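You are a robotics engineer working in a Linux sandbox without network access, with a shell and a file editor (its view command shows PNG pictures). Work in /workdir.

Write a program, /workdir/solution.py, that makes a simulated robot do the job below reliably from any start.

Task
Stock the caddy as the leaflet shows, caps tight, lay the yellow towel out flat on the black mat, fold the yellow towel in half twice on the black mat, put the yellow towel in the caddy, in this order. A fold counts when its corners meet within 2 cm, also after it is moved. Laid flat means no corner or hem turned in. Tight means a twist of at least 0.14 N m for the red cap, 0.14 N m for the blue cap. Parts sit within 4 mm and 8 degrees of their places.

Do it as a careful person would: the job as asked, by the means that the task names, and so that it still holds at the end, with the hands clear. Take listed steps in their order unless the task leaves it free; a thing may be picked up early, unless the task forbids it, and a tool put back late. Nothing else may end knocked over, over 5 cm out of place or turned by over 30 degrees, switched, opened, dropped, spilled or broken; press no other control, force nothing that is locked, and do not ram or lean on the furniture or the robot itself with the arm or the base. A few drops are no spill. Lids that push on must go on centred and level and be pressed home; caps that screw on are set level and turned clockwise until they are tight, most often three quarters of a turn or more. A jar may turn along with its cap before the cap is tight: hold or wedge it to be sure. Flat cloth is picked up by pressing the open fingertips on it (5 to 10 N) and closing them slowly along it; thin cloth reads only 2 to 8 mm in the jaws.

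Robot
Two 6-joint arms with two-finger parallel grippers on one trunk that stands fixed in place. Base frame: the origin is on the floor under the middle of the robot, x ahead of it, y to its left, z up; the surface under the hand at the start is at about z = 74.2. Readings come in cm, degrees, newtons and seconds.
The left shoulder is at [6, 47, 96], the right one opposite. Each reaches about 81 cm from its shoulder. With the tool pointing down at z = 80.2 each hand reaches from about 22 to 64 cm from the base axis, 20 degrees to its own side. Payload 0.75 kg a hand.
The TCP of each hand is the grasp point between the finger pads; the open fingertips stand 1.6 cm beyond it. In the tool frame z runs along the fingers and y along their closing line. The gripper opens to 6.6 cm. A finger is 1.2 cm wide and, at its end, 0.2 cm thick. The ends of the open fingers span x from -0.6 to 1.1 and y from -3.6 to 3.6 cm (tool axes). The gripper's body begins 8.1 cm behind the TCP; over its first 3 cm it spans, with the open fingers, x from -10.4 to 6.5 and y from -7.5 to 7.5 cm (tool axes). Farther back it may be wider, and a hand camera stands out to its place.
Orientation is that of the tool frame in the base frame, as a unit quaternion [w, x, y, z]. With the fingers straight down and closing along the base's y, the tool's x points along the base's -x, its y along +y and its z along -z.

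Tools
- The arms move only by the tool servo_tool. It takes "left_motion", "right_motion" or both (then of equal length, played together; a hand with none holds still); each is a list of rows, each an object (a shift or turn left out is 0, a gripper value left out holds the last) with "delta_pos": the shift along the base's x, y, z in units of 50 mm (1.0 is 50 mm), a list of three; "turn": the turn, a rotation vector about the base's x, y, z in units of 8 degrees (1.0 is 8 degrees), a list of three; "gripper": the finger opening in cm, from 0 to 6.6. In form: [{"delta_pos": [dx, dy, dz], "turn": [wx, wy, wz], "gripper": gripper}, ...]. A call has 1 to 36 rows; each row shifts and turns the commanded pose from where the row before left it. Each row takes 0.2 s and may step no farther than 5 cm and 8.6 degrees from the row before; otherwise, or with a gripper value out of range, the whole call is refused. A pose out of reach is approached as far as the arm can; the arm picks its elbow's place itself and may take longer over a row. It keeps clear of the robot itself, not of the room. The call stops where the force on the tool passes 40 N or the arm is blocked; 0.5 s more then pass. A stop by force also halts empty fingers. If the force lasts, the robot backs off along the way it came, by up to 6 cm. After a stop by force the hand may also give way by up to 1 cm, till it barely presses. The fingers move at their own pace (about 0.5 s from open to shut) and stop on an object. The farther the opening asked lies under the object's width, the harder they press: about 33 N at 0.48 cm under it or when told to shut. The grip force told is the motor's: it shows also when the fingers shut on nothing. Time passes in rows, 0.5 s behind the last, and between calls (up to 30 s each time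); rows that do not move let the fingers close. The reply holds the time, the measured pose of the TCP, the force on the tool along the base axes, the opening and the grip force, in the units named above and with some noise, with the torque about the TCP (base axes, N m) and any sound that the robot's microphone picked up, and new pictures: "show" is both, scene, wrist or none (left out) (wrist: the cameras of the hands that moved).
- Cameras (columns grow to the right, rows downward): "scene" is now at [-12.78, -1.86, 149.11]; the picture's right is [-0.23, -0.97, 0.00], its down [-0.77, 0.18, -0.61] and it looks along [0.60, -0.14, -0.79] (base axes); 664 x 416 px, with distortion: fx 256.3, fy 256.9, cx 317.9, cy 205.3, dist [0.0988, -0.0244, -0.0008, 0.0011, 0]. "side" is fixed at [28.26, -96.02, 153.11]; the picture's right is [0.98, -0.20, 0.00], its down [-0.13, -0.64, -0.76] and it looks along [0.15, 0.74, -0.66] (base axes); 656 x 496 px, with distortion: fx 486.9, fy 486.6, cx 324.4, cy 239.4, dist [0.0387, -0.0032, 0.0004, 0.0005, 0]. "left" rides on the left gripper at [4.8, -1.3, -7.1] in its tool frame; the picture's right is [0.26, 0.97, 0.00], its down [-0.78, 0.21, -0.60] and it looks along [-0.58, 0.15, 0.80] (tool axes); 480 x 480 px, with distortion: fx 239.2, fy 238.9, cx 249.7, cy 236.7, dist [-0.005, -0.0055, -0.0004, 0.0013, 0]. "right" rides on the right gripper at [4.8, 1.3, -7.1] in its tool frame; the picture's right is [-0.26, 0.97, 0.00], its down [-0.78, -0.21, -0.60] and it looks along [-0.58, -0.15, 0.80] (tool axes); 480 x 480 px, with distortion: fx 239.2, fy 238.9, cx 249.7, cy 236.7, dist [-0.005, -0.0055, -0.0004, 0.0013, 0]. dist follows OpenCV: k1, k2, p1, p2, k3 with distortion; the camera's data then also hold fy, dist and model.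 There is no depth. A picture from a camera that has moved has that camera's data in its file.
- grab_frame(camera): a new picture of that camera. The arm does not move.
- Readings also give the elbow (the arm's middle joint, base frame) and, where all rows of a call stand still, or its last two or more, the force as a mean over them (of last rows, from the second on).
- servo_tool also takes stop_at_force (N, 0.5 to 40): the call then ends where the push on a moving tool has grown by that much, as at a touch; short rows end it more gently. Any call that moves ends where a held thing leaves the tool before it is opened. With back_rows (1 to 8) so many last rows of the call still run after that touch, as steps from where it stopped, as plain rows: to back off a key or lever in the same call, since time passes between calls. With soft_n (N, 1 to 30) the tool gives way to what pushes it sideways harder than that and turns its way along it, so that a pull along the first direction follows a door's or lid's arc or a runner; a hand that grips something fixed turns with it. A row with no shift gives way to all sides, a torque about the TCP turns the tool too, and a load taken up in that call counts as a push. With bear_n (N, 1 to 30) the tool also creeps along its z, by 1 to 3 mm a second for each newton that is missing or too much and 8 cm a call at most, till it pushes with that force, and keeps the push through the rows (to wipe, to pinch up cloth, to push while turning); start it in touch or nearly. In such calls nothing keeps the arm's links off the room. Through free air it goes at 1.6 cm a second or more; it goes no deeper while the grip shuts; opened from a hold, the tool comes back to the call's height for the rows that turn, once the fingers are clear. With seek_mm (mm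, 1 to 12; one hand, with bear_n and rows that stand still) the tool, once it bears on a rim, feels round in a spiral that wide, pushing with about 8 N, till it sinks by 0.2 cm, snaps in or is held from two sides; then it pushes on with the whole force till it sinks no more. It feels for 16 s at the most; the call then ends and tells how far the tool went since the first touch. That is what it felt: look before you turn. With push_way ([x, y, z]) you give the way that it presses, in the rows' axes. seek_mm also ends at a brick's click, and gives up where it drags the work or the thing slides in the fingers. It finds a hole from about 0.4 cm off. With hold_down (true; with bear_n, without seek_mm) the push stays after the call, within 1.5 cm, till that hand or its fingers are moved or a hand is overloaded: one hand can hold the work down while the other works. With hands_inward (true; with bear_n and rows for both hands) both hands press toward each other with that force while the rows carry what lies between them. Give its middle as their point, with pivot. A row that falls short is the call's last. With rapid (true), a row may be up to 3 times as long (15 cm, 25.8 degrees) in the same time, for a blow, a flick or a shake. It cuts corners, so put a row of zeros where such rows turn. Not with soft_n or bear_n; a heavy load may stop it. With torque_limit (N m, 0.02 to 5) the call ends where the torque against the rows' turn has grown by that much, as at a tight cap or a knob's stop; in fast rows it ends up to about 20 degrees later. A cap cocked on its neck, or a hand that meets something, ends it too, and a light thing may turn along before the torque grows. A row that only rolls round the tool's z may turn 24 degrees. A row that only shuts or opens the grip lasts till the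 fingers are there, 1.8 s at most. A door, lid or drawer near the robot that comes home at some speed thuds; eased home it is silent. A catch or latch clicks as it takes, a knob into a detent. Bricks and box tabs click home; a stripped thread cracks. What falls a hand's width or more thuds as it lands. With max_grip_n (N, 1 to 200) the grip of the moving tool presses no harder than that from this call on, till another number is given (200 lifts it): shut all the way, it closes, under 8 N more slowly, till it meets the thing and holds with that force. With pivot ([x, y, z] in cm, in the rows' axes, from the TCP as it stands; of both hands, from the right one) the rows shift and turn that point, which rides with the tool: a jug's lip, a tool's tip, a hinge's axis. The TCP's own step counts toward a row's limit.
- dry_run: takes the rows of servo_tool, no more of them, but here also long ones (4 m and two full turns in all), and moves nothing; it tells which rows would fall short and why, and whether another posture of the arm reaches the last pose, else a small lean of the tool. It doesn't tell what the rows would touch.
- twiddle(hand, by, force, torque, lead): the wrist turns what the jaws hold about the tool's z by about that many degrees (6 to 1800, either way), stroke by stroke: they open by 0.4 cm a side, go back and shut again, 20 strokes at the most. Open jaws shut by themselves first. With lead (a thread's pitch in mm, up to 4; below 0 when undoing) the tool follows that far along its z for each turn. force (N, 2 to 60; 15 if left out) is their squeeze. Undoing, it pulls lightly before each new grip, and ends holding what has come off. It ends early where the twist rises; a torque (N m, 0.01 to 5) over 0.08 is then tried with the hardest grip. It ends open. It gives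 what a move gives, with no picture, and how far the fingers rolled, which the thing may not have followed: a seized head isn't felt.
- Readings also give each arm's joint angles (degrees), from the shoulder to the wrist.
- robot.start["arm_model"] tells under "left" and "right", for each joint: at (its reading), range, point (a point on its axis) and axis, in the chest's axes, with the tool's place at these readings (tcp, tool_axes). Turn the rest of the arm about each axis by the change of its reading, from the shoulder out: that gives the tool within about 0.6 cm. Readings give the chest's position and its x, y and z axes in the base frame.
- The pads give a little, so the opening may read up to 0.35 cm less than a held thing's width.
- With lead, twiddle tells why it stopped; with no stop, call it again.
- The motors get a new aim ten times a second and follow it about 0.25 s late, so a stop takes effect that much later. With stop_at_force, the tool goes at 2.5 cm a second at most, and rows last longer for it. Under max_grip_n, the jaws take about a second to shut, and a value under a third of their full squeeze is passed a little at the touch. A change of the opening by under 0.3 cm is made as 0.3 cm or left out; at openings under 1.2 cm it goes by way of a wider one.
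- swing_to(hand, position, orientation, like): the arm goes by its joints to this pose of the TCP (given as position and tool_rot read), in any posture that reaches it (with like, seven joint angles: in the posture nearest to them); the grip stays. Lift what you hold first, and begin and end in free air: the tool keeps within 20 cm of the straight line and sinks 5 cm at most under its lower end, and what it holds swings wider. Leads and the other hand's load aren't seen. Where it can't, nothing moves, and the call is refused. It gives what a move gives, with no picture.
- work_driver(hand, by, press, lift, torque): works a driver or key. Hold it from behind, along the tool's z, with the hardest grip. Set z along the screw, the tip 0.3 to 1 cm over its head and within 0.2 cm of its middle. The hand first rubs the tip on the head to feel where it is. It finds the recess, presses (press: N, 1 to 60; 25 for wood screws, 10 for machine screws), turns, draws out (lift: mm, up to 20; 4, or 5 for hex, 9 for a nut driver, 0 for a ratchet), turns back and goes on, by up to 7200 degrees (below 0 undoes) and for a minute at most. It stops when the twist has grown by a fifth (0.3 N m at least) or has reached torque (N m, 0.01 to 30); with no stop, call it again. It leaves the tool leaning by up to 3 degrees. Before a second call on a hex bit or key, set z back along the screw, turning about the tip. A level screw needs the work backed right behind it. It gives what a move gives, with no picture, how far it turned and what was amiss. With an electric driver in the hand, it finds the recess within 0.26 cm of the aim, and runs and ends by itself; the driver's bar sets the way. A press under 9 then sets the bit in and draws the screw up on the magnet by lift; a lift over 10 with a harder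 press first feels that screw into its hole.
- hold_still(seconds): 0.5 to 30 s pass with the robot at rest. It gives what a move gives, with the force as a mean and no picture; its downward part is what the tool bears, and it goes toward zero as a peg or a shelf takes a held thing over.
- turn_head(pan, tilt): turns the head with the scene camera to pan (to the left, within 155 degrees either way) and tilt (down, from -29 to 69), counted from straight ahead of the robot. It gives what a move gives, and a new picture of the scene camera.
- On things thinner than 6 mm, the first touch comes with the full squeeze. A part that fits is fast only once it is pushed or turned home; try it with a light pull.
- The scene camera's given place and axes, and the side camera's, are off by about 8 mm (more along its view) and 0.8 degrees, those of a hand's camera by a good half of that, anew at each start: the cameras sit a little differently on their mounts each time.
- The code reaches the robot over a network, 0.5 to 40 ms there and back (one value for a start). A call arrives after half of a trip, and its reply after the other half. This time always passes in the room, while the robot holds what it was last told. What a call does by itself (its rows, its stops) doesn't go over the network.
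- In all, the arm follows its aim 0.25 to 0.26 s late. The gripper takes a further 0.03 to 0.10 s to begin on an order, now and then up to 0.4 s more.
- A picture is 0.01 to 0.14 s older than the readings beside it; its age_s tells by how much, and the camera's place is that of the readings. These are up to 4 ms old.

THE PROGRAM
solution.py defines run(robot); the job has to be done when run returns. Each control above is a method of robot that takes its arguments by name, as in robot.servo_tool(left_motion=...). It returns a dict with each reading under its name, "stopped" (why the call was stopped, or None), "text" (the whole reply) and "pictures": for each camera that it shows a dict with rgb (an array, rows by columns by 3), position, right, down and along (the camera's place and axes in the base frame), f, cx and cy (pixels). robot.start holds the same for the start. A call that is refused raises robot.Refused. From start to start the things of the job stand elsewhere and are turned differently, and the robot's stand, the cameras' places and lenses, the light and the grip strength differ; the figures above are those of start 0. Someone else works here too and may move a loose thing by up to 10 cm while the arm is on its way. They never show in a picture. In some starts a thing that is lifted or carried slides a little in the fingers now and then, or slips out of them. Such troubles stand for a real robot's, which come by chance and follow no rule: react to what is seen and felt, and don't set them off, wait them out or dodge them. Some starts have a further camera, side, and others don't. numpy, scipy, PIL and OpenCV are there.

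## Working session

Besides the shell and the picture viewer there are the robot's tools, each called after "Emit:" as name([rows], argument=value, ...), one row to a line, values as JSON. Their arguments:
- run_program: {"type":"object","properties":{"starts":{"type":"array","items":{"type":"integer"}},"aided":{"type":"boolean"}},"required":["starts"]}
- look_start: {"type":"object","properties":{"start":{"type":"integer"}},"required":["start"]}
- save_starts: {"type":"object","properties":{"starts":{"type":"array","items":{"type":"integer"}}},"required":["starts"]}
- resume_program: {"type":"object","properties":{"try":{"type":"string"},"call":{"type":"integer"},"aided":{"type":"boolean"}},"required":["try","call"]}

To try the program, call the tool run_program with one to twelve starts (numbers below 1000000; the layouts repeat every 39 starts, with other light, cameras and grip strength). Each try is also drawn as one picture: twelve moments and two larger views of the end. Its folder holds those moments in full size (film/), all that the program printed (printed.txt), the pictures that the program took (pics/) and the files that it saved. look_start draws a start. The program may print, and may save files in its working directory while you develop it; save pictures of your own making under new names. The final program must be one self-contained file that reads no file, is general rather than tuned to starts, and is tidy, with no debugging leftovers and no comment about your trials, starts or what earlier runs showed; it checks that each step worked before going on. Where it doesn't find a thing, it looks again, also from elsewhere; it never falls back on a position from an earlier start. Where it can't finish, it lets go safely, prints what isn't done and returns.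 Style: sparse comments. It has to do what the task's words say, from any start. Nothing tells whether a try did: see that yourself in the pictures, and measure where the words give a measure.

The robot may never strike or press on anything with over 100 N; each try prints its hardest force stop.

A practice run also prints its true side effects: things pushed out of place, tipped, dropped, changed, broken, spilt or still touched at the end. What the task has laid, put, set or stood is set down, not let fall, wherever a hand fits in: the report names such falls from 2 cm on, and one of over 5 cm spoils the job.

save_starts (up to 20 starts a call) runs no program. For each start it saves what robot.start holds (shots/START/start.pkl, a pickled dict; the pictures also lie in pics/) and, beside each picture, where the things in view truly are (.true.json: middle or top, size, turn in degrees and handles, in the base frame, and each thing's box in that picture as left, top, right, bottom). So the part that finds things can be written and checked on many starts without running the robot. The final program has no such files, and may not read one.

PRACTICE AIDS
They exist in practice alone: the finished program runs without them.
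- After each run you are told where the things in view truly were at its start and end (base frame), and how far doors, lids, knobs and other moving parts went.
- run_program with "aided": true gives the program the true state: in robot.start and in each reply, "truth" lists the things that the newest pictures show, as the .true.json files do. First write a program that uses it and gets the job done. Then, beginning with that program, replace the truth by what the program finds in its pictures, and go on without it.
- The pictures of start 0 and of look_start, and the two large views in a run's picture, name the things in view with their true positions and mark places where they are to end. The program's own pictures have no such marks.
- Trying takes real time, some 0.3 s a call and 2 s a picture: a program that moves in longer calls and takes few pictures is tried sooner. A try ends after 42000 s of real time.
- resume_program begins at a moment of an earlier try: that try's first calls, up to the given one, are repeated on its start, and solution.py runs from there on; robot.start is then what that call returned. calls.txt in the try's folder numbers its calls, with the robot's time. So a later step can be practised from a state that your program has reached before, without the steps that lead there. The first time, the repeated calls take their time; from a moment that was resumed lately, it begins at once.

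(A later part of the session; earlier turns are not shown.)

```bash
cd /workdir && cat src/10_base.py src/30_rig.py
```

```text
"""Stocks the caddy, then lays out, folds and stows the towel. Centimetres, degrees, newtons."""
import math
from collections import namedtuple

import cv2
import numpy as np
from scipy.ndimage import map_coordinates
from scipy.optimize import least_squares
from scipy.spatial.transform import Rotation

TABLE, MAT_TOP, CADDY_TOP, CADDY_FLOOR = 74.0, 74.2, 77.65, 74.4
MAT_SIZE = (42.0, 44.0)
RING_INNER, RING_OUTER, RING_SPACING, RINGS_TO_BAY = 2.514, 3.175, 11.58, 14.47
BOTTLE_RADIUS, NECK_RADIUS, MOUTH_RADIUS = 2.4, 1.7, 1.45
BOTTLE_HEIGHT, SHOULDER_HEIGHT, LABEL_HEIGHT = 8.6, 6.3, 5.85
CAP_RADIUS, CAP_HEIGHT = 2.1, 1.6
COLOURS = ("red", "blue")

UPPER_ARM, FOREARM, HAND, UPPER_ARM_BEND = 30.58, 30.0, 19.97, 11.25
FULL_REACH, WIDE_OPEN = 79.0, 6.6
JOINT_SLACK = np.array([0.15, 0.9, 0.6, 0.0, 0.3, 0.1])
UP = np.array([0.0, 0.0, 1.0])
DOWN = [0, 0, -1]
TIP = np.array([0.3, 0.0, 1.6])
# One finger's outline as its camera sees it: tool frame, y counted from the pad.
FINGER = np.array([[1.264, 1.41, -1.0], [0.827, 0.016, 1.6], [-0.211, 0.0, 1.6], [-1.109, 0.24, -1.0]])


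class Failure(Exception):
    """A step did not work."""


# ---------------------------------------------------------------- geometry

def vec(*values):
    return np.array(values, float)


def norm(v):
    return float(np.linalg.norm(v))


def unit(v):
    return np.asarray(v, float) / max(norm(v), 1e-9)


def at_height(point, z):
    return vec(point[0], point[1], z)


def span(a, b):
    return math.hypot(a[0] - b[0], a[1] - b[1])


def heading(angle):
    return vec(math.cos(math.radians(angle)), math.sin(math.radians(angle)), 0)


def bearing(v):
    return math.degrees(math.atan2(v[1], v[0]))


def wrap(angle, period=360.0):
    return (angle + period / 2) % period - period / 2


def rot(x, y, z):
    return Rotation.from_rotvec([x, y, z], degrees=True).as_matrix()


def rotvec(matrix):
    return Rotation.from_matrix(matrix).as_rotvec(degrees=True)


def ramp(value, low, high):
    return np.clip((value - low) / (high - low), 0, 1)


def tool(yaw, lean=0.0):
    """Fingers down, their tips swung out by `lean` toward `yaw`; they close across that way."""
    return rot(0, 0, yaw) @ rot(0, -lean, 0) @ np.diag([-1.0, 1.0, -1.0])


def circle(radius, z=0.0, count=48):
    a = np.linspace(0, 2 * np.pi, count, endpoint=False)
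    return np.column_stack([radius * np.cos(a), radius * np.sin(a), np.full(count, z)])


def line(a, b, count, margin=0.04):
    return np.asarray(a, float) + np.subtract(b, a) * np.linspace(margin, 1 - margin, count)[:, None]


class Pose(namedtuple("Pose", "p R")):
    def at(self, local):
        return self.p + np.asarray(local) @ self.R.T

    def local(self, point):
        return (np.asarray(point) - self.p) @ self.R

    def carry(self, other):
        return Pose(self.at(other.p), self.R @ other.R)

    def relative(self, other):
        return Pose(self.local(other.p), self.R.T @ other.R)

    def shifted(self, shift):
        return Pose(self.p + shift, self.R)

    def raised(self, rise):
        return self.shifted(rise * UP)

    def nudged(self, change):
        return Pose(self.p + change[:3], rot(*change[3:]) @ self.R)

    def to(self, other):
        return np.r_[other.p - self.p, rotvec(other.R @ self.R.T)]


def placing(local, point, R):
    """The pose with axes R that brings its own point `local` to `point`."""
    return Pose(point - R @ local, R)


def upright(point, yaw=0.0):
    return Pose(np.asarray(point, float), rot(0, 0, yaw))


# ---------------------------------------------------------------- the robot

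def camera_pose(picture):
    axes = np.column_stack([picture["right"], picture["down"], picture["along"]])
    return Pose(vec(*picture["position"]), Rotation.from_matrix(axes).as_matrix())


class Arm:
    """`read` and `aim` are poses as the motors count them; all others are true poses."""

    def __init__(self, name, side):
        self.name, self.side, self.shoulder = name, side, vec(6, 47 * side, 96)
        self.offsets, self.drift = np.zeros(6), np.zeros(6)
        self.mount = self.cast = self.read = self.aim = self.width = None
        self.parked = Pose(vec(22, 54 * side, 106), tool(15 * side))

    def joints(self, pose):
        wrist = pose.p - HAND * pose.R[:, 2] - self.shoulder
        d = min(norm(wrist), UPPER_ARM + FOREARM - 1e-6)
        inner = math.degrees(math.acos((UPPER_ARM ** 2 + d * d - FOREARM ** 2) / (2 * UPPER_ARM * d)))
        bend = math.degrees(math.acos((d * d - UPPER_ARM ** 2 - FOREARM ** 2) / (2 * UPPER_ARM * FOREARM)))
        upper = math.degrees(math.atan2(math.hypot(*wrist[:2]), wrist[2])) - inner
        hand = (rot(0, 0, bearing(wrist)) @ rot(0, upper + bend, 0)).T @ pose.R
        roll, pitch = bearing(hand[:, 2]), math.degrees(math.acos(np.clip(hand[2, 2], -1, 1)))
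        if abs(roll) > 90:
            roll, pitch = wrap(roll + 180), -pitch
        twist = bearing(((rot(0, 0, roll) @ rot(0, pitch, 0)).T @ hand)[:, 0])
        return vec(bearing(wrist), upper - UPPER_ARM_BEND, bend + UPPER_ARM_BEND, roll, pitch, twist)

    def forward(self, q):
        upper, fore = (rot(0, 0, q[0]) @ rot(0, angle, 0) for angle in (q[1] + UPPER_ARM_BEND, q[1] + q[2]))
        R = fore @ rot(0, 0, q[3]) @ rot(0, q[4], 0) @ rot(0, 0, q[5])
        return Pose(self.shoulder + UPPER_ARM * upper[:, 2] + FOREARM * fore[:, 2] + HAND * R[:, 2], R)

    @property
    def pose(self):
        return self.forward(self.joints(self.read) + self.offsets)

    def reaches(self, pose):
        q = self.joints(pose)
        return -95 < q[1] < 66 and 32 < q[2] < 165 and 12 < q[4] < 120 and abs(q[5]) < 165

    def outward(self, point):
        return bearing(point - self.shoulder)

    def facing(self, point, lean=0.0, turn=0.0, local=0 * TIP):
        """The pose with `local` at `point` and the least lean, from `lean` on, that is in reach."""
        for angle in np.arange(lean, 100, 2.0):
            pose = placing(local, point, tool(self.outward(point), angle) @ rot(0, 0, -turn))
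            if self.reaches(pose):
                return pose
        raise Failure(f"the {self.name} hand can't reach that far")

    def standing(self, point, yaw):
        """The pose with both fingertips at `point` that faces as nearly `yaw` as the reach allows."""
        options = [(abs(wrap(turn, 180)) + 0.8 * abs(lean - 6) + 20 * (abs(turn) > 90), turn, lean)
                   for turn in range(-180, 180, 10) for lean in range(-24, 37, 3)
                   if abs(wrap(yaw + turn - self.outward(point))) < 125]
        for cost, turn, lean in sorted(options):
            pose = placing(TIP, point, tool(yaw + turn, lean))
            if self.reaches(pose) and self.reaches(pose.raised(7)):
                return pose, cost
        return None, math.inf


class Rig:
    def __init__(self, robot):
        self.robot = robot
        self.arms = self.left, self.right = Arm("left", 1), Arm("right", -1)
        self.scene_error, self.scene_cast = np.zeros(6), None
        self.note(robot.start)
        for arm in self.arms:
            arm.aim = arm.read

    def note(self, reply):
        for arm in self.arms:
            w, x, y, z = reply[arm.name + "_tool_rot"]
            arm.read = Pose(vec(*reply[arm.name + "_position"]), Rotation.from_quat([x, y, z, w]).as_matrix())
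            arm.width = reply[arm.name + "_grip_width"]
        return reply

    def play(self, rows, **options):
        count = len(next(iter(rows.values())))
        for first in range(0, count, 36):
            motions = {arm.name + "_motion": rows[arm][first:first + 36] for arm in rows}
            reply = self.note(self.robot.servo_tool(**motions, **options))
            LOG[-1]["aim"] = {arm.name: tuple(arm.aim) for arm in self.arms}  #dbg
            if reply["stopped"]:
                break
        for arm in rows:
            if reply["stopped"]:
                arm.aim = arm.read
            elif "bear_n" in options:
                arm.aim = Pose(at_height(arm.aim.p, arm.read.p[2]), arm.aim.R)
        return reply

    def command(self, paths, step=4.5, grip=None, **options):
        """Takes the arms, in step with each other, through poses as the motors count them."""
        rows = {arm: [] for arm in paths}
        for goals in zip(*paths.values()):
            legs = [(goal.p - arm.aim.p, rotvec(goal.R @ arm.aim.R.T)) for arm, goal in zip(paths, goals)]
            sweep = 24.0 if options.get("rapid") else 8.4
            count = max(max(1, math.ceil(norm(shift) / step), math.ceil(norm(turn) / sweep)) for shift, turn in legs)
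            for arm, goal, (shift, turn) in zip(paths, goals, legs):
                row = {"delta_pos": (shift / count / 5).tolist(), "turn": (turn / count / 8).tolist()}
                if grip is not None:
                    row["gripper"] = grip
                rows[arm] += [row] * count
                way = arm.joints(goal) - arm.joints(arm.aim)
                arm.aim, arm.drift = goal, np.clip(arm.drift + way / (JOINT_SLACK + 0.01), -1, 1)
        reply = self.play(rows, **options)
        if reply["stopped"] and not {"bear_n", "torque_limit", "stop_at_force"} & set(options):
            raise Failure(reply["stopped"])
        return reply

    def move(self, paths, **options):
        return self.command({arm: [arm.forward(arm.joints(pose) - arm.offsets) for pose in path]
                             for arm, path in paths.items()}, **options)

    def steer(self, goals, **options):
        """Moves each joint by what is left of its way, and by its slack where it turns round."""
        aims = {}
        for arm, goal in goals.items():
            way = arm.joints(goal) - arm.offsets - arm.joints(arm.read)
            slack = JOINT_SLACK * (np.sign(way) - arm.drift) * 0.6 * (abs(way) > 0.15)
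            aims[arm] = [arm.forward(arm.joints(arm.aim) + way + slack)]
        return self.command(aims, **options)

    def descend(self, goals, *rises):
        for rise in rises:
            if rise == rises[-1] or any(arm.pose.p[2] > goal.p[2] + rise + 0.2 for arm, goal in goals.items()):
                self.steer({arm: goal.raised(rise) for arm, goal in goals.items()}, step=2.0)

    def settle(self, goals, tolerance, tries=3):
        for _ in range(tries):
            if max(norm(goal.p - arm.pose.p) for arm, goal in goals.items()) > tolerance:
                self.steer(goals)

    def travel(self, goals, height, **options):
        """Up, across at no less than `height`, and down."""
        paths = {}
        for arm, goal in goals.items():
            start, end = (pose.raised(max(height - pose.p[2], 0)) for pose in (arm.pose, goal))
            start, end = (pose if arm.reaches(pose) else arm.facing(pose.p) for pose in (start, end))
            middle = Pose((start.p + end.p) / 2, arm.forward((arm.joints(start) + arm.joints(end)) / 2).R)
            paths[arm] = [start, middle, end, goal, goal]
        self.move(paths, **options)
        for arm in goals:
            arm.aim = arm.aim.nudged(0.5 * arm.aim.to(arm.read))

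    def jaws(self, arms, *widths, **options):
        return self.play({arm: [{"gripper": float(width)} for width in widths] for arm in arms}, **options)

    def press(self, arm, force, rows, **options):
        return self.play({arm: [{"delta_pos": [0, 0, 0]}] * rows}, bear_n=force, push_way=DOWN, **options)

    def park(self, *arms, **options):
        goals = {arm: arm.parked for arm in arms if norm(arm.pose.p - arm.parked.p) > 4}
        if goals:
            self.travel(goals, 96, **options)

    def picture(self, camera):
        return self.robot.grab_frame(camera=camera)["pictures"][camera]

    def look(self, arm, hide_fingers=True):
        view = View(self.picture(arm.name), arm.pose.carry(arm.mount), arm.cast)
        if hide_fingers:
            view.hide_fingers(arm.pose, arm.width)
        return view

    def overview(self):
        picture = self.picture("scene")
        return View(picture, camera_pose(picture).nudged(self.scene_error), self.scene_cast)

    def search(self, find, name):
        """Looks over the worktop from the head, then from the hands, till find(view) gives something."""
        self.park(*self.arms)
        found = find(self.overview())
        for arm, y in ((self.left, 30), (self.left, 8), (self.right, -18), (self.right, -48)):
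            if found is None:
                self.travel({arm: arm.facing(vec(40, y, 106))}, 96)
                found = find(self.look(arm))
                self.park(arm)
        if found is None:
            raise Failure(f"the {name} is not in sight")
        return found

    def calibrate(self):
        """Finds the mat, and from its edges how far the joints and the cameras are off."""
        self.move({arm: [arm.pose.raised(8), arm.parked] for arm in self.arms}, grip=WIDE_OPEN)
        for pan, tilt in ((-25, 40), (15, 40), (-6, 48))[::-1]:
            picture = self.note(self.robot.turn_head(pan=pan, tilt=tilt))["pictures"]["scene"]
            self.scene_cast = colour_cast(picture["rgb"])
            scene = View(picture, camera_pose(picture), self.scene_cast)
            mat = spot_mat(scene)
            if mat:
                break
        else:
            raise Failure("the black mat is not in sight")
        shots = [shot for arm in self.arms for shot in self.shots_of_mat(arm, mat)]

        def model(x):
            placed = upright(mat.p + vec(x[0], x[1], 0), x[2])
            edges = mat_edges(scene, placed, scene.pose.nudged(x[3:9]))
            for arm, q, view in shots:
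                offsets = x[9:15] if arm is self.left else x[15:21]
                edges += mat_edges(view, placed, arm.forward(q + offsets).carry(arm.mount))
            return edges

        spread = [2, 2, 1.5] + [0.9] * 6 + [0.7, 1, 1, 1.5, 1.5, 4] * 2
        x, quality = fit_edges(model, spread, (40, 30, 20, 12, 7, 4, 3))
        note("cal", x, quality, mat.p + vec(x[0], x[1], 0) - truth("black mat", "top"))  #dbg
        self.scene_error, self.left.offsets, self.right.offsets = x[3:9], x[9:15], x[15:21]
        return upright(mat.p + vec(x[0], x[1], 0), x[2])

    def shots_of_mat(self, arm, mat):
        taken = []
        for swing, turn, z in ((-8, 20, 101), (10, -20, 95), (0, 0, 90)):
            way = heading(arm.outward(mat.p) + swing * arm.side)
            point = at_height(arm.shoulder + way * min(span(mat.p, arm.shoulder) - 8, 50), z)
            self.travel({arm: arm.facing(point, -8, turn * arm.side)}, 96)
            taken.append((arm.read, self.picture(arm.name)))
        self.park(arm)
        read, picture = taken[0]
        rgb = np.mean([shot["rgb"] for _, shot in taken], 0).astype(np.uint8)
        arm.cast = colour_cast(np.vstack([shot["rgb"] for _, shot in taken]))
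        arm.mount = fit_mount(View({**picture, "rgb": rgb}, read.relative(camera_pose(picture)), arm.cast), arm.width)
        note("mount", arm.name, arm.mount.p)  #dbg
        shots = []
        for read, picture in taken:
            view = View(picture, read.carry(arm.mount), arm.cast)
            view.hide_fingers(read, arm.width)
            shots.append((arm, arm.joints(read), view))
        return shots
```

```bash
cd /workdir && cat src/20_vision.py src/90_main.py dev/foot.py dev/build.sh
```

```text
# ---------------------------------------------------------------- pictures

def colour_cast(rgb):
    """The camera's tint, taken from the dark grey things in a picture."""
    pixels = cv2.blur(rgb, (3, 3)).reshape(-1, 3)[::5].astype(np.float32)
    tint = np.log(pixels + 4)
    tint -= tint.mean(1, keepdims=True)
    tint = tint[(pixels.mean(1) > 20) & (pixels.mean(1) < 100)]
    cast = np.zeros(3, np.float32)
    for tolerance in (0.2, 0.1, 0.06):
        cast = np.median(tint[abs(tint - cast).max(1) < tolerance], 0)
    return cast


class View:
    """A picture, the pose of its camera, and maps of how much each pixel is of each colour."""

    def __init__(self, picture, pose, cast):
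        self.pose = pose
        self.K = np.array([[picture["f"], 0, picture["cx"]],
                           [0, picture.get("fy", picture["f"]), picture["cy"]], [0, 0, 1.0]])
        self.dist = np.array(picture.get("dist", [0.0] * 5), float)
        rgb = cv2.GaussianBlur(picture["rgb"].astype(np.float32), (0, 0), 0.7)
        self.rgb = rgb = (rgb + 4) / np.exp(cast)
        self.clear = np.ones(rgb.shape[:2], np.float32)
        r, g, b = rgb[..., 0], rgb[..., 1], rgb[..., 2]
        warm, cool, light = np.log(r / g), np.log(b / g), rgb.mean(2)
        self.share = {
            "green": ramp(np.minimum(-0.55 * warm, -cool), 0.04, 0.11),
            "yellow": ramp(-cool, 0.3, 0.55) * ramp(warm, -0.2, -0.05) * ramp(warm, 0.65, 0.45),
            "red": ramp(warm, 0.2, 0.45) * ramp(cool, -0.55, -0.35),
            "blue": ramp(cool, 0.12, 0.28),
        }
        plain = 1 - np.minimum(sum(self.share.values()), 1)
        self.share["white"] = plain * ramp(light, 105, 140)
        self.share["dark"] = plain - self.share["white"]
        self.field = {"light": light, "white": rgb.min(2), "red": r - (g + b) / 2, "blue": b - (r + g) / 2,
                      "yellow": (r + g) / 2 - b, "not green": (r + b) / 2 - g, "shade": -light}

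    def project(self, points, pose=None):
        c = (pose or self.pose).local(np.atleast_2d(points))
        depth = np.maximum(c[..., 2], 1e-3)
        x, y = c[..., 0] / depth, c[..., 1] / depth
        k1, k2, p1, p2, k3 = self.dist
        r2 = np.minimum(x * x + y * y, 3.0)
        scale = 1 + r2 * (k1 + r2 * (k2 + r2 * k3))
        u = x * scale + 2 * p1 * x * y + p2 * (r2 + 2 * x * x)
        v = y * scale + p1 * (r2 + 2 * y * y) + 2 * p2 * x * y
        return np.stack([u * self.K[0, 0] + self.K[0, 2], v * self.K[1, 1] + self.K[1, 2]], -1)

    def rays(self, pixels):
        flat = cv2.undistortPointsIter(np.asarray(pixels, float).reshape(-1, 1, 2), self.K, self.dist,
                                       None, None, (3, 30, 1e-8)).reshape(-1, 2)
        return np.column_stack([flat, np.ones(len(flat))]) @ self.pose.R.T

    def on_plane(self, pixels, z):
        rays = self.rays(pixels)
        return self.pose.p + rays * ((z - self.pose.p[2]) / rays[:, 2])[:, None]

    def hide(self, points, margin):
        mask = np.zeros(self.clear.shape, np.uint8)
        pixels = np.clip(self.project(points), -4000, 4000).astype(np.int32)
        cv2.fillConvexPoly(mask, cv2.convexHull(pixels), 1)
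        self.clear[cv2.dilate(mask, np.ones((2 * margin + 1,) * 2)) > 0] = 0

    def hide_fingers(self, hand, width):
        back = FINGER[[1, 2]] + 2.75 * (FINGER[[0, 3]] - FINGER[[1, 2]])
        for side in (1, -1):
            self.hide(hand.at((np.vstack([FINGER, back]) + vec(0, width / 2, 0)) * vec(1, side, 1)), 4)


class Chart:
    """A grid on the table, onto which pictures are laid as if seen from above."""

    def __init__(self, low, high, cell):
        self.low, self.cell = vec(*low[:2]), cell
        axes = [np.arange(low[i], high[i], cell) for i in (0, 1)]
        self.xy = np.stack(np.meshgrid(*axes, indexing="ij"), -1)

    def lay(self, view, image, z):
        points = np.dstack([self.xy, np.full(self.xy.shape[:2], z)])
        pixels = np.clip(view.project(points), -9, 9999).astype(np.float32)
        return cv2.remap((image * view.clear).astype(np.float32), pixels, None, cv2.INTER_LINEAR)

    def mean(self, image, outer, inner=-1.0):
        reach = int(outer / self.cell) + 1
        radius = np.hypot(*np.mgrid[-reach:reach + 1, -reach:reach + 1]) * self.cell
        kernel = ((radius <= outer) & (radius > inner)).astype(np.float32)
        return cv2.filter2D(image, -1, kernel / kernel.sum(), borderType=cv2.BORDER_CONSTANT)

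    def peak(self, score):
        index = np.unravel_index(score.argmax(), score.shape)
        return self.xy[index], float(score[index])

    def distance(self, point):
        return np.linalg.norm(self.xy - point[:2], axis=2)


WORKTOP = Chart((14, -88), (72, 58), 0.4)


# ---------------------------------------------------------------- fitting outlines to edges

def outline(view, field, points, pose=None):
    """An edge with `field` high on its left, as (view, field, pixels, outward normals)."""
    pixels = view.project(points, pose)
    along = np.gradient(pixels, axis=0)
    along /= np.linalg.norm(along, axis=1, keepdims=True) + 1e-9
    return view, field, pixels, np.column_stack([-along[:, 1], along[:, 0]])


def silhouette(view, field, points, count=60):
    pixels, normals = view.project(points), circle(1, count=count)[:, :2]
    return view, field, pixels[(pixels @ normals.T).argmax(0)], normals


def edge_hits(view, field, pixels, normals, reach):
    steps = np.arange(-reach, reach + 0.01, 0.5)
    probes = pixels[:, None] + normals[:, None] * steps[None, :, None]
    where = [probes[..., 1], probes[..., 0]]
    fall = -np.gradient(map_coordinates(view.field[field], where, order=1, mode="nearest"), axis=1)
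    clear = map_coordinates(view.clear, where, order=0) > 0
    fall[~clear] = 0
    rows, best = np.arange(len(pixels)), np.clip(fall.argmax(1), 1, len(steps) - 2)
    before, top, after = (fall[rows, best + k] for k in (-1, 0, 1))
    offset = steps[best] + 0.5 * np.clip(0.5 * (before - after) / (before - 2 * top + after - 1e-9), -1, 1)
    return pixels + normals * offset[:, None], top > 1.2, clear[:, len(steps) // 2]


def fit_edges(model, spread, reaches):
    """Finds the parameters, near zero, at which model(parameters) lies on the pictures' edges.

    Also returns the share of the visible outline that found its edge."""
    spread = np.array(spread, float)
    x = np.zeros(len(spread))
    for reach in reaches:
        edges = model(x)
        normals = np.vstack([edge[3] for edge in edges])
        hits, found, visible = map(np.concatenate, zip(*(edge_hits(*edge, reach) for edge in edges)))
        scale = max(reach / 6, 0.4)

        def misses(trial):
            return ((np.vstack([edge[2] for edge in model(trial)]) - hits) * normals).sum(1)[found]

        for _ in range(4):
            miss = misses(x)
            slopes = np.column_stack([misses(x + step) - miss for step in np.diag(spread * 0.01)]) / 0.01
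            weighted = slopes.T / (scale ** 2 + miss ** 2) * 0.2
            x = x - spread * np.linalg.solve(weighted @ slopes + np.eye(len(x)), weighted @ miss + x / spread)
    return x, float((abs(misses(x)) < 1.3).sum() / max(visible.sum(), 20))


def fit_mount(view, width):
    """Where a hand's camera truly sits, from the fingers in its picture (view in the tool frame)."""
    def model(shift):
        camera, edges = view.pose.shifted(start + shift), []
        for side in (1, -1):
            corners = ((FINGER + vec(0, width / 2, 0)) * vec(1, side, 1))[::side]
            for a, b, count in zip(corners, corners[1:], (14, 5, 14)):
                edges.append(outline(view, "shade", line(a, b, count, 1.1 / count), camera))
        return edges

    light = np.log(cv2.GaussianBlur(view.field["light"], (0, 0), 1.3) + 10)
    slope = np.dstack([cv2.Sobel(light, cv2.CV_32F, 1, 0), cv2.Sobel(light, cv2.CV_32F, 0, 1)])
    shifts = np.mgrid[-36:37:2, -36:37:2].reshape(2, -1).T
    start, options = np.zeros(3), []
    for depth in np.arange(-1.8, 1.81, 0.2):
        edges = model(view.pose.R[:, 2] * depth)
        pixels, normals = (np.vstack([edge[k] for edge in edges]) for k in (2, 3))
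        q = np.clip(np.round(pixels + shifts[:, None]).astype(int), 0, vec(*light.shape[::-1]).astype(int) - 1)
        score = np.clip((slope[q[..., 1], q[..., 0]] * normals).sum(2), -0.6, 0.6).sum(1)
        across = -shifts[score.argmax()] / view.K[0, 0] * (9.3 - depth)
        options.append((score.max(), view.pose.R @ vec(*across, depth)))
    start = max(options, key=lambda option: option[0])[1]
    return view.pose.shifted(start + fit_edges(model, [0.5] * 3, (7, 5, 3, 2.5))[0])


# ---------------------------------------------------------------- finding the rigid things

def spot_mat(view):
    chart = Chart((10, -75), (100, 40), 0.5)
    green, dark = (chart.lay(view, view.share[k], MAT_TOP) for k in ("green", "dark"))
    rows, columns = (int(side / chart.cell) for side in MAT_SIZE)

    def box(image, grow):
        size = (columns + grow, rows + grow)
        return cv2.boxFilter(image, -1, size, normalize=False, borderType=cv2.BORDER_CONSTANT)

    rim = 8 * (rows + columns)
    place, score = chart.peak((box(green, 8) - box(green, 0)) / rim + (box(dark - green, 0) - box(dark - green, -8)) / rim)
    return upright(at_height(place, MAT_TOP)) if score > 0.6 else None


def mat_edges(view, mat, camera):
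    corners = mat.at(np.array([[-1, -1, 0], [1, -1, 0], [1, 1, 0], [-1, 1, 0]]) * vec(*MAT_SIZE, 0) / 2)
    return [outline(view, "not green", line(corners[k - 1], corners[k], 40), camera) for k in range(4)]


def spot_wells(view, chart=WORKTOP):
    scores = {}
    for colour in COLOURS:
        paint = chart.lay(view, view.share[colour], CADDY_TOP)
        scores[colour] = chart.mean(paint, RING_OUTER, RING_INNER) - chart.mean(paint, 1.8) - chart.mean(paint, 4.8, 3.9)
    pairs = []
    for first, second in (COLOURS, COLOURS[::-1]):
        one, score = chart.peak(scores[first])
        other, more = chart.peak(scores[second] * (abs(chart.distance(one) - RING_SPACING) < 1.2))
        pairs.append((min(score, more), {first: at_height(one, CADDY_TOP), second: at_height(other, CADDY_TOP)}))
    score, wells = max(pairs, key=lambda pair: pair[0])
    return wells if score > 0.2 else None


def fit_well(view, colour, guess, reaches=(12, 7, 4, 2.5)):
    def model(shift):
        return [outline(view, colour, guess + shift + circle(RING_OUTER)),
                outline(view, colour, guess + shift + circle(RING_INNER)[::-1])]

    shift, quality = fit_edges(model, (0.8, 0.8, 0.3), reaches)
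    return guess + shift, quality


def cap_scores(view, chart, colour):
    paint = chart.lay(view, view.share[colour], TABLE + 0.6 * CAP_HEIGHT)
    white = chart.lay(view, view.share["white"], TABLE + 0.6 * CAP_HEIGHT)
    return chart.mean(paint, 1.9) - chart.mean(paint, 4.0, 3.1) - 0.7 * chart.mean(white, 3.0)


def bottle_scores(view, chart, colour):
    white, paint = view.share["white"], view.share[colour]
    other = view.share[COLOURS[1 - COLOURS.index(colour)]]
    shoulder = chart.lay(view, white, TABLE + SHOULDER_HEIGHT + 0.5)
    top = chart.mean(shoulder, 2.2, 1.2) - chart.mean(shoulder, 4.6, 3.4)
    body = chart.mean(chart.lay(view, white + paint, TABLE + 2.0), 2.2)
    label = chart.mean(chart.lay(view, paint - other, TABLE + 2.5), 2.8)
    return np.minimum(top + 0.15, body) * ramp(label, -0.03, 0.05)


def part_edges(view, part, foot, facing=None):
    """`facing` is the bearing, in the part's own frame, of the side on which its label shows."""
    if part.kind == "cap":
        points = np.vstack([circle(CAP_RADIUS, z, 120) for z in (0, CAP_HEIGHT)])
        return [silhouette(view, part.colour, foot.at(points))]
    profile = ((BOTTLE_RADIUS, 0.2), (BOTTLE_RADIUS, SHOULDER_HEIGHT), (NECK_RADIUS, BOTTLE_HEIGHT))
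    edges = [silhouette(view, "white", foot.at(np.vstack([circle(r, z, 120) for r, z in profile]))),
             outline(view, "shade", foot.at(circle(MOUTH_RADIUS, BOTTLE_HEIGHT)))]
    if facing is not None:
        band = [BOTTLE_RADIUS * heading(facing + a) + LABEL_HEIGHT * UP for a in np.linspace(40, -40, 24)]
        edges.append(outline(view, part.colour, foot.at(band)))
    return edges


def fit_part(view, part, guess, spread=(0.8, 0.8, 0.3, 0.05, 0.05), reach=0.8):
    """The pose of a part's foot, from its outline. `spread`: shifts and tilts along the guess's axes."""
    pivot = min(part.height, SHOULDER_HEIGHT) * UP
    camera = guess.local(view.pose.p)
    facing = bearing(camera) if span(camera, pivot) > 3.8 else None

    def foot(x):
        return guess.carry(placing(pivot, pivot + x[:3], rot(x[3], x[4], 0)))

    reaches = [max(view.K[0, 0] / norm(camera - pivot) * reach * k, 2.5) for k in (1, 0.6, 0.35, 0.18, 0.08)]
    x, quality = fit_edges(lambda x: part_edges(view, part, foot(x), facing), spread, reaches)
    return foot(x), quality


class Part:
    def __init__(self, colour, kind):
        self.colour, self.kind, self.name = colour, kind, f"{colour} {kind}"
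        self.radius, self.height = (CAP_RADIUS, CAP_HEIGHT) if kind == "cap" else (BOTTLE_RADIUS, BOTTLE_HEIGHT)
        self.place = None
        self.done = False

    def fills(self, arm):
        return abs(arm.width + 0.15 - 2 * self.radius) < 0.55

    def spot(self, view, chart=WORKTOP):
        place, score = chart.peak((cap_scores if self.kind == "cap" else bottle_scores)(view, chart, self.colour))
        self.score = score  #dbg
        return at_height(place, TABLE) if score > 0.5 else None


def run(robot):
    rig = Rig(robot)
    mat = rig.calibrate()
    choose(rig)  #dbg
    stocker = Stocker(rig, mat)
    stocker.stock()
    folder = Folder(rig, mat, sum(stocker.wells.values()) / 2 - vec(RINGS_TO_BAY, 0, 0))
    folder.stow(*folder.fold_twice(*folder.flatten()))


# ---- development harness
import pickle, traceback, time as _time
LOG, TRUTH, NOTES = [], {}, []
np.set_printoptions(suppress=True, precision=2, linewidth=200)
def _fmt(a):
    if isinstance(a, (float, np.floating)): return '%.2f' % a
    if isinstance(a, np.ndarray) and a.ndim == 1: return '[' + ' '.join('%.2f' % x for x in a) + ']'
    return str(a).replace('\n', ' ')
def note(*a):
    NOTES.append('%d %s' % (len(LOG) - 1, ' '.join(map(_fmt, a))))
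    if ECHO: print(NOTES[-1])
ECHO = False
def truth(name, key):
    return np.array(TRUTH[name][key], float) if name in TRUTH and key in TRUTH[name] else np.full(3, np.nan)
def _tn(part): return part.colour + (' cap' if part.kind == 'cap' else ' sample bottle')
def foot_of(part): return truth(_tn(part), 'centre') - part.height / 2 * UP
def well_of(part): return at_height(truth('black mat', 'top') + vec(7.97, -36.5 + (5.79 if part.colour == 'red' else -5.79), 0), CADDY_TOP)
def yaws(part): return 'yaw cap %s bottle %s tilt %s' % (truth(part.colour + ' cap', 'yaw'), truth(part.colour + ' sample bottle', 'yaw'), truth(part.colour + ' cap', 'tilt'))
OPT = {"iron": 0, "hem": 0, "yaw": 20, "rounds": 5, "in2": 1.5, "side": 1}
def choose(rig):
    rng = np.random.default_rng(int(abs(rig.left.offsets[5]) * 1e6))
    OPT.update(iron=int(rng.integers(2)), hem=int(rng.integers(2)), side=int(rng.choice([1, -1])))
    OPT["yaw"] = 0 if OPT["hem"] else 30
    note("OPT", OPT)
def towel():
    t = TRUTH.get('yellow towel', {})
    return 'open %s top %s own %s' % (t.get('lies_open'), t.get('top_z'), str(t.get('own_corners')).replace(' ', ''))
def report(tag, shape): note('@' + tag, shape.area, towel())
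def snap(rig, arm, tag):
    rig.picture(arm.name if arm else 'scene'); note('@' + tag, arm.name if arm else '', towel())
class _Tap:
    def __init__(self, robot):
        self._r, self.Refused, self.start = robot, robot.Refused, robot.start
        self._keep('start', {}, robot.start)
    def _keep(self, name, args, reply):
        r = dict(reply); r['pictures'] = {c: {k: v for k, v in p.items() if k != 'rgb'} for c, p in reply.get('pictures', {}).items()}
        LOG.append({'call': name, 'args': args, 'reply': r, 'real': _time.time()})
        for t in reply.get('truth') or []: TRUTH[t['name']] = t
    def __getattr__(self, name):
        def call(**args):
            reply = getattr(self._r, name)(**args); self._keep(name, args, reply); return reply
        return call
_run = run
def run(robot):
    try:
        _run(_Tap(robot))
    except Exception:
        note('EXC', traceback.format_exc()); print(traceback.format_exc()[-330:])
    finally:
        if not ECHO:
            pickle.dump(LOG, open('log.pkl', 'wb')); open('notes.txt', 'w').write('\n'.join(NOTES) + '\n')
#!/bin/bash
# dev/build.sh [main file] -> dev build;  dev/build.sh final -> clean build
cd /workdir
if [ "$1" = final ]; then cat src/[1-9]*.py | grep -v '#dbg' > solution.py
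else cat src/[1-8]*.py ${1:-src/90_main.py} dev/foot.py > solution.py; fi
python3 -c "import ast;ast.parse(open('solution.py').read())" && wc -l solution.py
```

```bash
cd /workdir && cat src/40_parts.py
```

```text
# ---------------------------------------------------------------- bottles and caps

GRIP = {"bottle": vec(0.15, 0, 0), "cap": vec(0.0, 0, 0)}
GRIP_HEIGHT = {"bottle": 6.0, "cap": 1.9}
CARRY_HEIGHT = 93.0
TIGHT = 0.27


class Stocker:
    def __init__(self, rig, mat):
        self.rig, self.mat = rig, mat
        self.parts = [Part(colour, kind) for kind in ("bottle", "cap") for colour in COLOURS]
        self.wells = rig.search(spot_wells, "caddy")
        self.mouths, self.cloth, self.load = {}, np.zeros((0, 2)), None

    def survey(self):
        self.rig.park(*self.rig.arms)
        view = self.rig.overview()
        for part in self.parts:
            if not part.done:
                part.place = part.spot(view)
                note("survey", part.name, part.place is None or part.place - foot_of(part), part.score)  #dbg
        self.cloth = WORKTOP.xy[WORKTOP.lay(view, view.share["yellow"], TABLE + 1) > 0.5]

    def clearance(self, point, part):
        gaps = [span(point, other.place) - other.radius for other in self.parts
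                if other is not part and other.place is not None]
        return min(gaps + [np.linalg.norm(self.cloth - point[:2], axis=1).min(initial=20) + 1])

    def grasp_axes(self, arm, part):
        options = []
        for turn in range(-90, 91, 15):
            pose = arm.facing(part.place + GRIP_HEIGHT[part.kind] * UP, 0, turn)
            room = min(self.clearance(pose.at(vec(0, y, 0)), part) for y in (-4.5, 4.5))
            options.append((abs(turn) * (0.01 + abs(pose.R[2, 1])) - min(room, 2.5), pose.R))
        return min(options, key=lambda option: option[0])[1]

    def find_in_hand(self, arm, part, held):
        """The part's pose in the tool frame, and the picture, with the hand and the part hidden."""
        if not part.fills(arm):
            raise Failure(f"the {part.name} is not in the fingers")
        view, spread = self.rig.look(arm, hide_fingers=False), (0.4, 0.15, 0.4, 1, 4)
        guess = arm.pose.carry(held)
        foot, quality = fit_part(view, part, guess, spread, 0.15)
        q0 = quality  #dbg
        if quality < 0.8:
            pivot = GRIP_HEIGHT[part.kind] * UP
            for drop, tilt in ((0, 0), (0.6, 0), (1.2, 0), (0.3, 12), (0.3, -12)):
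                slid = guess.carry(placing(pivot, pivot - drop * UP, rot(0, tilt, 0)))
                other, better = fit_part(view, part, slid, spread, 0.5)
                if better > quality + 0.1:
                    foot, quality = other, better
        note("hand", arm.name, part.name, arm.width, arm.pose.relative(foot).p, rotvec(foot.R.T @ upright(foot.p, bearing(foot.R[:, 0])).R)[:2], q0, quality, "err", foot.p - foot_of(part))  #dbg
        view.hide_fingers(arm.pose, arm.width)
        view.hide(foot.at(np.vstack([circle(part.radius, z) for z in (0, min(part.height, SHOULDER_HEIGHT))])), 3)
        self.load = arm, part, arm.pose.relative(foot)
        return self.load[2], view

    def pick(self, arm, part):
        rig = self.rig
        for _ in range(4):
            R, expected = self.grasp_axes(arm, part), part.place
            above = placing(vec(-2.5, 0, 0), expected + (part.height + 6) * UP, R)
            rig.travel({arm: above if arm.reaches(above) else arm.facing(above.p)}, CARRY_HEIGHT, grip=WIDE_OPEN)
            view = rig.look(arm)
            part.place = part.spot(view, Chart(expected - 13, expected + 13, 0.25))
            if part.place is None:
                raise Failure(f"the {part.name} is not where it was")
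            foot, quality = fit_part(view, part, upright(part.place))
            note("above", arm.name, part.name, "coarse", part.place - foot.p, part.score, "err", foot.p - foot_of(part), quality)  #dbg
            if span(foot.p, expected) > 2.5:
                continue
            rig.descend({arm: placing(GRIP[part.kind], foot.p, R)}, part.height + 2.8)
            foot, quality = fit_part(rig.look(arm), part, upright(foot.p, bearing(R[:, 0])), reach=0.5)
            note("hover", foot.p - foot_of(part), quality)  #dbg
            if quality > 0.55:
                break
        else:
            raise Failure(f"the {part.name} won't stay put")
        grasp = placing(GRIP[part.kind], foot.p + GRIP_HEIGHT[part.kind] * UP, R)
        rig.descend({arm: grasp}, 1.0, 0.0)
        note("grasp", arm.pose.to(grasp))  #dbg
        rig.settle({arm: grasp}, 0.2)
        rig.jaws([arm], 0, max_grip_n=25)
        held = arm.pose.relative(foot)
        held = Pose(held.p * vec(1, 0, 1), held.R)
        rig.move({arm: [grasp.raised(3)]}, step=1.5)
        return self.find_in_hand(arm, part, held)[0]

    def holding(self, arm, held, foot, yaw):
        """The hand's pose that stands the held part upright with its foot at `foot`."""
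        R = Rotation.align_vectors([UP], [arm.pose.R @ held.R[:, 2]])[0].as_matrix() @ arm.pose.R
        return placing(held.p, foot, rot(0, 0, yaw - bearing(R[:, 1]) + 90) @ R)

    def let_go(self, arm, part, rise):
        self.load = None
        self.rig.jaws([arm], 2 * part.radius + 0.6, WIDE_OPEN)
        self.rig.move({arm: [arm.pose.raised(rise)]}, step=2.5)

    def put_down(self, arm, part, held):
        """Stands the held part on a free spot that both hands reach."""
        rig = self.rig
        spots = [vec(x, y, TABLE) for x in range(27, 40) for y in range(-12, 7)]

        def cost(spot):
            margins = vec(*MAT_SIZE) / 2 - abs(self.mat.local(spot)[:2])
            return (max(span(spot, one.shoulder) for one in rig.arms) + 5 * max(7.5 - self.clearance(spot, part), 0)
                    + 50 * (abs(margins[1]) < 3.2 or margins[0] < 4.5))

        spot = min(spots, key=cost)
        if abs(self.mat.local(spot)[1]) < MAT_SIZE[1] / 2:
            spot = at_height(spot, MAT_TOP)
        rig.travel({arm: self.holding(arm, held, spot + 3 * UP, arm.outward(spot))}, CARRY_HEIGHT)
        held = self.find_in_hand(arm, part, held)[0]
        rig.descend({arm: self.holding(arm, held, spot, arm.outward(spot))}, 1.0, -0.1)
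        part.place = at_height(arm.pose.carry(held).p, TABLE)
        note("put", arm.pose.carry(held).p - spot)  #dbg
        self.let_go(arm, part, part.height)
        rig.park(arm)

    def fetch(self, part):
        left, right = self.rig.arms
        if part.place is None:
            part.place = self.rig.search(part.spot, part.name)
        if not right.reaches(Pose(part.place + 9 * UP, tool(right.outward(part.place)))):
            self.put_down(left, part, self.pick(left, part))
        return self.pick(right, part)

    def seat_bottle(self, part, held):
        rig, arm, well = self.rig, self.rig.right, self.wells[part.colour]
        yaw = arm.outward(well)
        rig.travel({arm: self.holding(arm, held, well + 6 * UP, yaw)}, CARRY_HEIGHT)
        held, view = self.find_in_hand(arm, part, held)
        well, quality = fit_well(view, part.colour, well, (20, 12, 7, 4, 2.5))
        note("well", well - well_of(part), quality)  #dbg
        rig.descend({arm: self.holding(arm, held, well, yaw)}, 3.8, 2.2)
        held, view = self.find_in_hand(arm, part, held)
        well, quality = fit_well(view, part.colour, well, (6, 4, 2.5))
        note("well", well - well_of(part), quality, "off", arm.pose.carry(held).p - well, "true", foot_of(part) - well_of(part))  #dbg
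        goal = {arm: self.holding(arm, held, well, yaw)}
        rig.descend(goal, 1.1, 0.3, -0.6)
        note("down", arm.pose.carry(held).p - well)  #dbg
        for seek in (4, 7):
            if well[2] - arm.pose.carry(held).p[2] < 0.35:
                rig.press(arm, 8, 12, seek_mm=seek)
                note("seek", seek, arm.pose.carry(held).p - well)  #dbg
        if well[2] - arm.pose.carry(held).p[2] < 0.35:
            raise Failure(f"the {part.name} doesn't enter its well")
        rig.command({arm: [arm.aim.raised(CADDY_FLOOR - 0.3 - arm.pose.carry(held).p[2])]}, step=0.8)
        foot = arm.pose.carry(self.find_in_hand(arm, part, held)[0]).p
        note("home", foot - well, LOG[-2]["reply"]["right_ft_force"])  #dbg
        if well[2] - foot[2] < 2.4:
            raise Failure(f"the {part.name} doesn't go down its well")
        self.let_go(arm, part, 7)
        foot, quality = fit_part(rig.look(arm), part, upright(foot))
        note("seated", foot.p - well, quality, "true", foot_of(part) - well_of(part), truth(part.colour + " sample bottle", "tilt"))  #dbg
        if quality < 0.4 or span(foot.p, well) > 0.8:
            raise Failure(f"the {part.name} doesn't stand in its well")
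        self.wells[part.colour], self.mouths[part.colour] = well, foot.at(BOTTLE_HEIGHT * UP)

    def screw_cap(self, part, held):
        rig, arm, mouth = self.rig, self.rig.right, self.mouths[part.colour]
        bottle, yaw = Part(part.colour, "bottle"), arm.outward(mouth)
        rig.travel({arm: self.holding(arm, held, mouth + 8 * UP + 2.2 * heading(yaw), yaw)}, CARRY_HEIGHT)
        held, view = self.find_in_hand(arm, part, held)
        foot, quality = fit_part(view, bottle, upright(mouth - BOTTLE_HEIGHT * UP))
        note("mouth", foot.at(BOTTLE_HEIGHT * UP) - mouth, quality)  #dbg
        mouth = foot.at(BOTTLE_HEIGHT * UP)
        goal = {arm: self.holding(arm, held, mouth, yaw)}
        for rise in (2.6, 1.4, 0.4, -0.6):
            rig.descend(goal, rise)
            note("down", rise, arm.pose.carry(held).p - mouth)  #dbg
        rig.press(arm, 6, 4)
        held = self.find_in_hand(arm, part, held)[0]
        note("on", arm.pose.carry(held).p - mouth, "true", foot_of(part) - foot_of(bottle), yaws(part))  #dbg
        if arm.pose.carry(held).p[2] > mouth[2] - 0.15:
            rig.press(arm, 6, 12, seek_mm=3)
            note("seek", arm.pose.carry(held).p - mouth)  #dbg
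        if span(arm.pose.carry(held).p, mouth) > 0.7:
            raise Failure(f"the {part.name} doesn't sit on its bottle")
        self.load, part.done = None, True
        foot = self.tighten(arm, part, held)
        self.let_go(arm, part, 7)
        view = rig.look(arm)
        foot, quality = fit_part(view, part, upright(foot), (0.3, 0.3, 0.3, 3, 3), 0.5)
        well = fit_well(view, part.colour, self.wells[part.colour])[0]
        note("capped", foot.p - well, foot.R[:2, 2], quality, "true", foot_of(part) - foot_of(bottle), foot_of(bottle) - well_of(part), yaws(part))  #dbg
        if quality < 0.4 or span(foot.p, well) > 1.0:
            raise Failure(f"the {part.name} doesn't sit on its bottle")

    def twist(self, arm, held, angle, force):
        """Turns the held cap clockwise while bearing on it; gives the torque, or None after a stop."""
        centre, turn, count = arm.pose.carry(held).p - arm.pose.p, rot(0, 0, -angle), math.ceil(angle / 8.4)
        rows = [{"turn": [0, 0, 0]}] * 2 + [{"turn": [0, 0, -angle / count / 8]}] * count
        arm.aim = Pose(arm.aim.p + centre - turn @ centre, turn @ arm.aim.R)
        reply = self.rig.play({arm: rows}, bear_n=force, push_way=DOWN, pivot=centre.tolist(), hold_down=True)
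        note("twist", angle, force, reply[arm.name + "_torque"][2], *np.round(reply[arm.name + "_ft_force"]).astype(int), arm.width, (reply["stopped"] or "")[:50])  #dbg
        return None if reply["stopped"] else reply[arm.name + "_torque"][2]

    def regrip(self, arm, part, held):
        rig, guess, back = self.rig, arm.pose.carry(held).p, 160 + arm.joints(arm.aim)[5]
        rig.jaws([arm], 6.0)
        rig.command({arm: [Pose(arm.aim.p + UP, rot(0, 0, back * k) @ arm.aim.R) for k in (0.5, 1, 1)]}, rapid=True)
        yaw = bearing(arm.pose.R[:, 1]) - 90
        foot = fit_part(rig.look(arm, False), part, upright(guess, yaw), (0.3, 0.3, 0.3, 2, 2), 0.5)[0]
        goal = {arm: Pose(foot.p + CAP_HEIGHT * UP, tool(yaw))}
        rig.descend(goal, 0.0)
        rig.settle(goal, 0.15)
        rig.jaws([arm], 0)
        note("regrip", foot.p - guess, foot.p[2] - self.wells[part.colour][2], "true", foot_of(part) - foot_of(Part(part.colour, "bottle")), yaws(part))  #dbg
        if not part.fills(arm):
            raise Failure(f"the {part.name} is not in the fingers")
        return arm.pose.relative(foot)

    def tighten(self, arm, part, held):
        """Bearing down wedges the bottle in its well, so that it takes the twist."""
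        self.rig.jaws([arm], 0, max_grip_n=200)
        self.twist(arm, held, 150, 6)
        firm = 0
        for force in (15, 15, 15, 19, 19, 22):
            held, torque = self.regrip(arm, part, held), 0
            while torque is not None and arm.joints(arm.read)[5] < 115:
                torque = self.twist(arm, held, 33 if firm else 50, force)
                firm += torque is not None and torque > TIGHT
                if firm == 2:
                    return arm.pose.carry(held).p
        raise Failure(f"the {part.name} doesn't get tight")

    def recover(self):
        if self.load and self.load[1].fills(self.load[0]):
            self.put_down(*self.load)
        self.load = None
        self.rig.jaws(self.rig.arms, WIDE_OPEN)
        self.survey()

    def stock(self):
        self.survey()
        for part in self.parts:
            for tries_left in (3, 2, 1, 0):
                try:
                    (self.screw_cap if part.kind == "cap" else self.seat_bottle)(part, self.fetch(part))
                    break
                except Failure as failure:
                    note("FAIL", failure)  #dbg
                    self.recover()
                    if part.done or not tries_left:
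                        raise
            part.place, part.done = self.wells[part.colour], True
            self.rig.park(self.rig.right)
```

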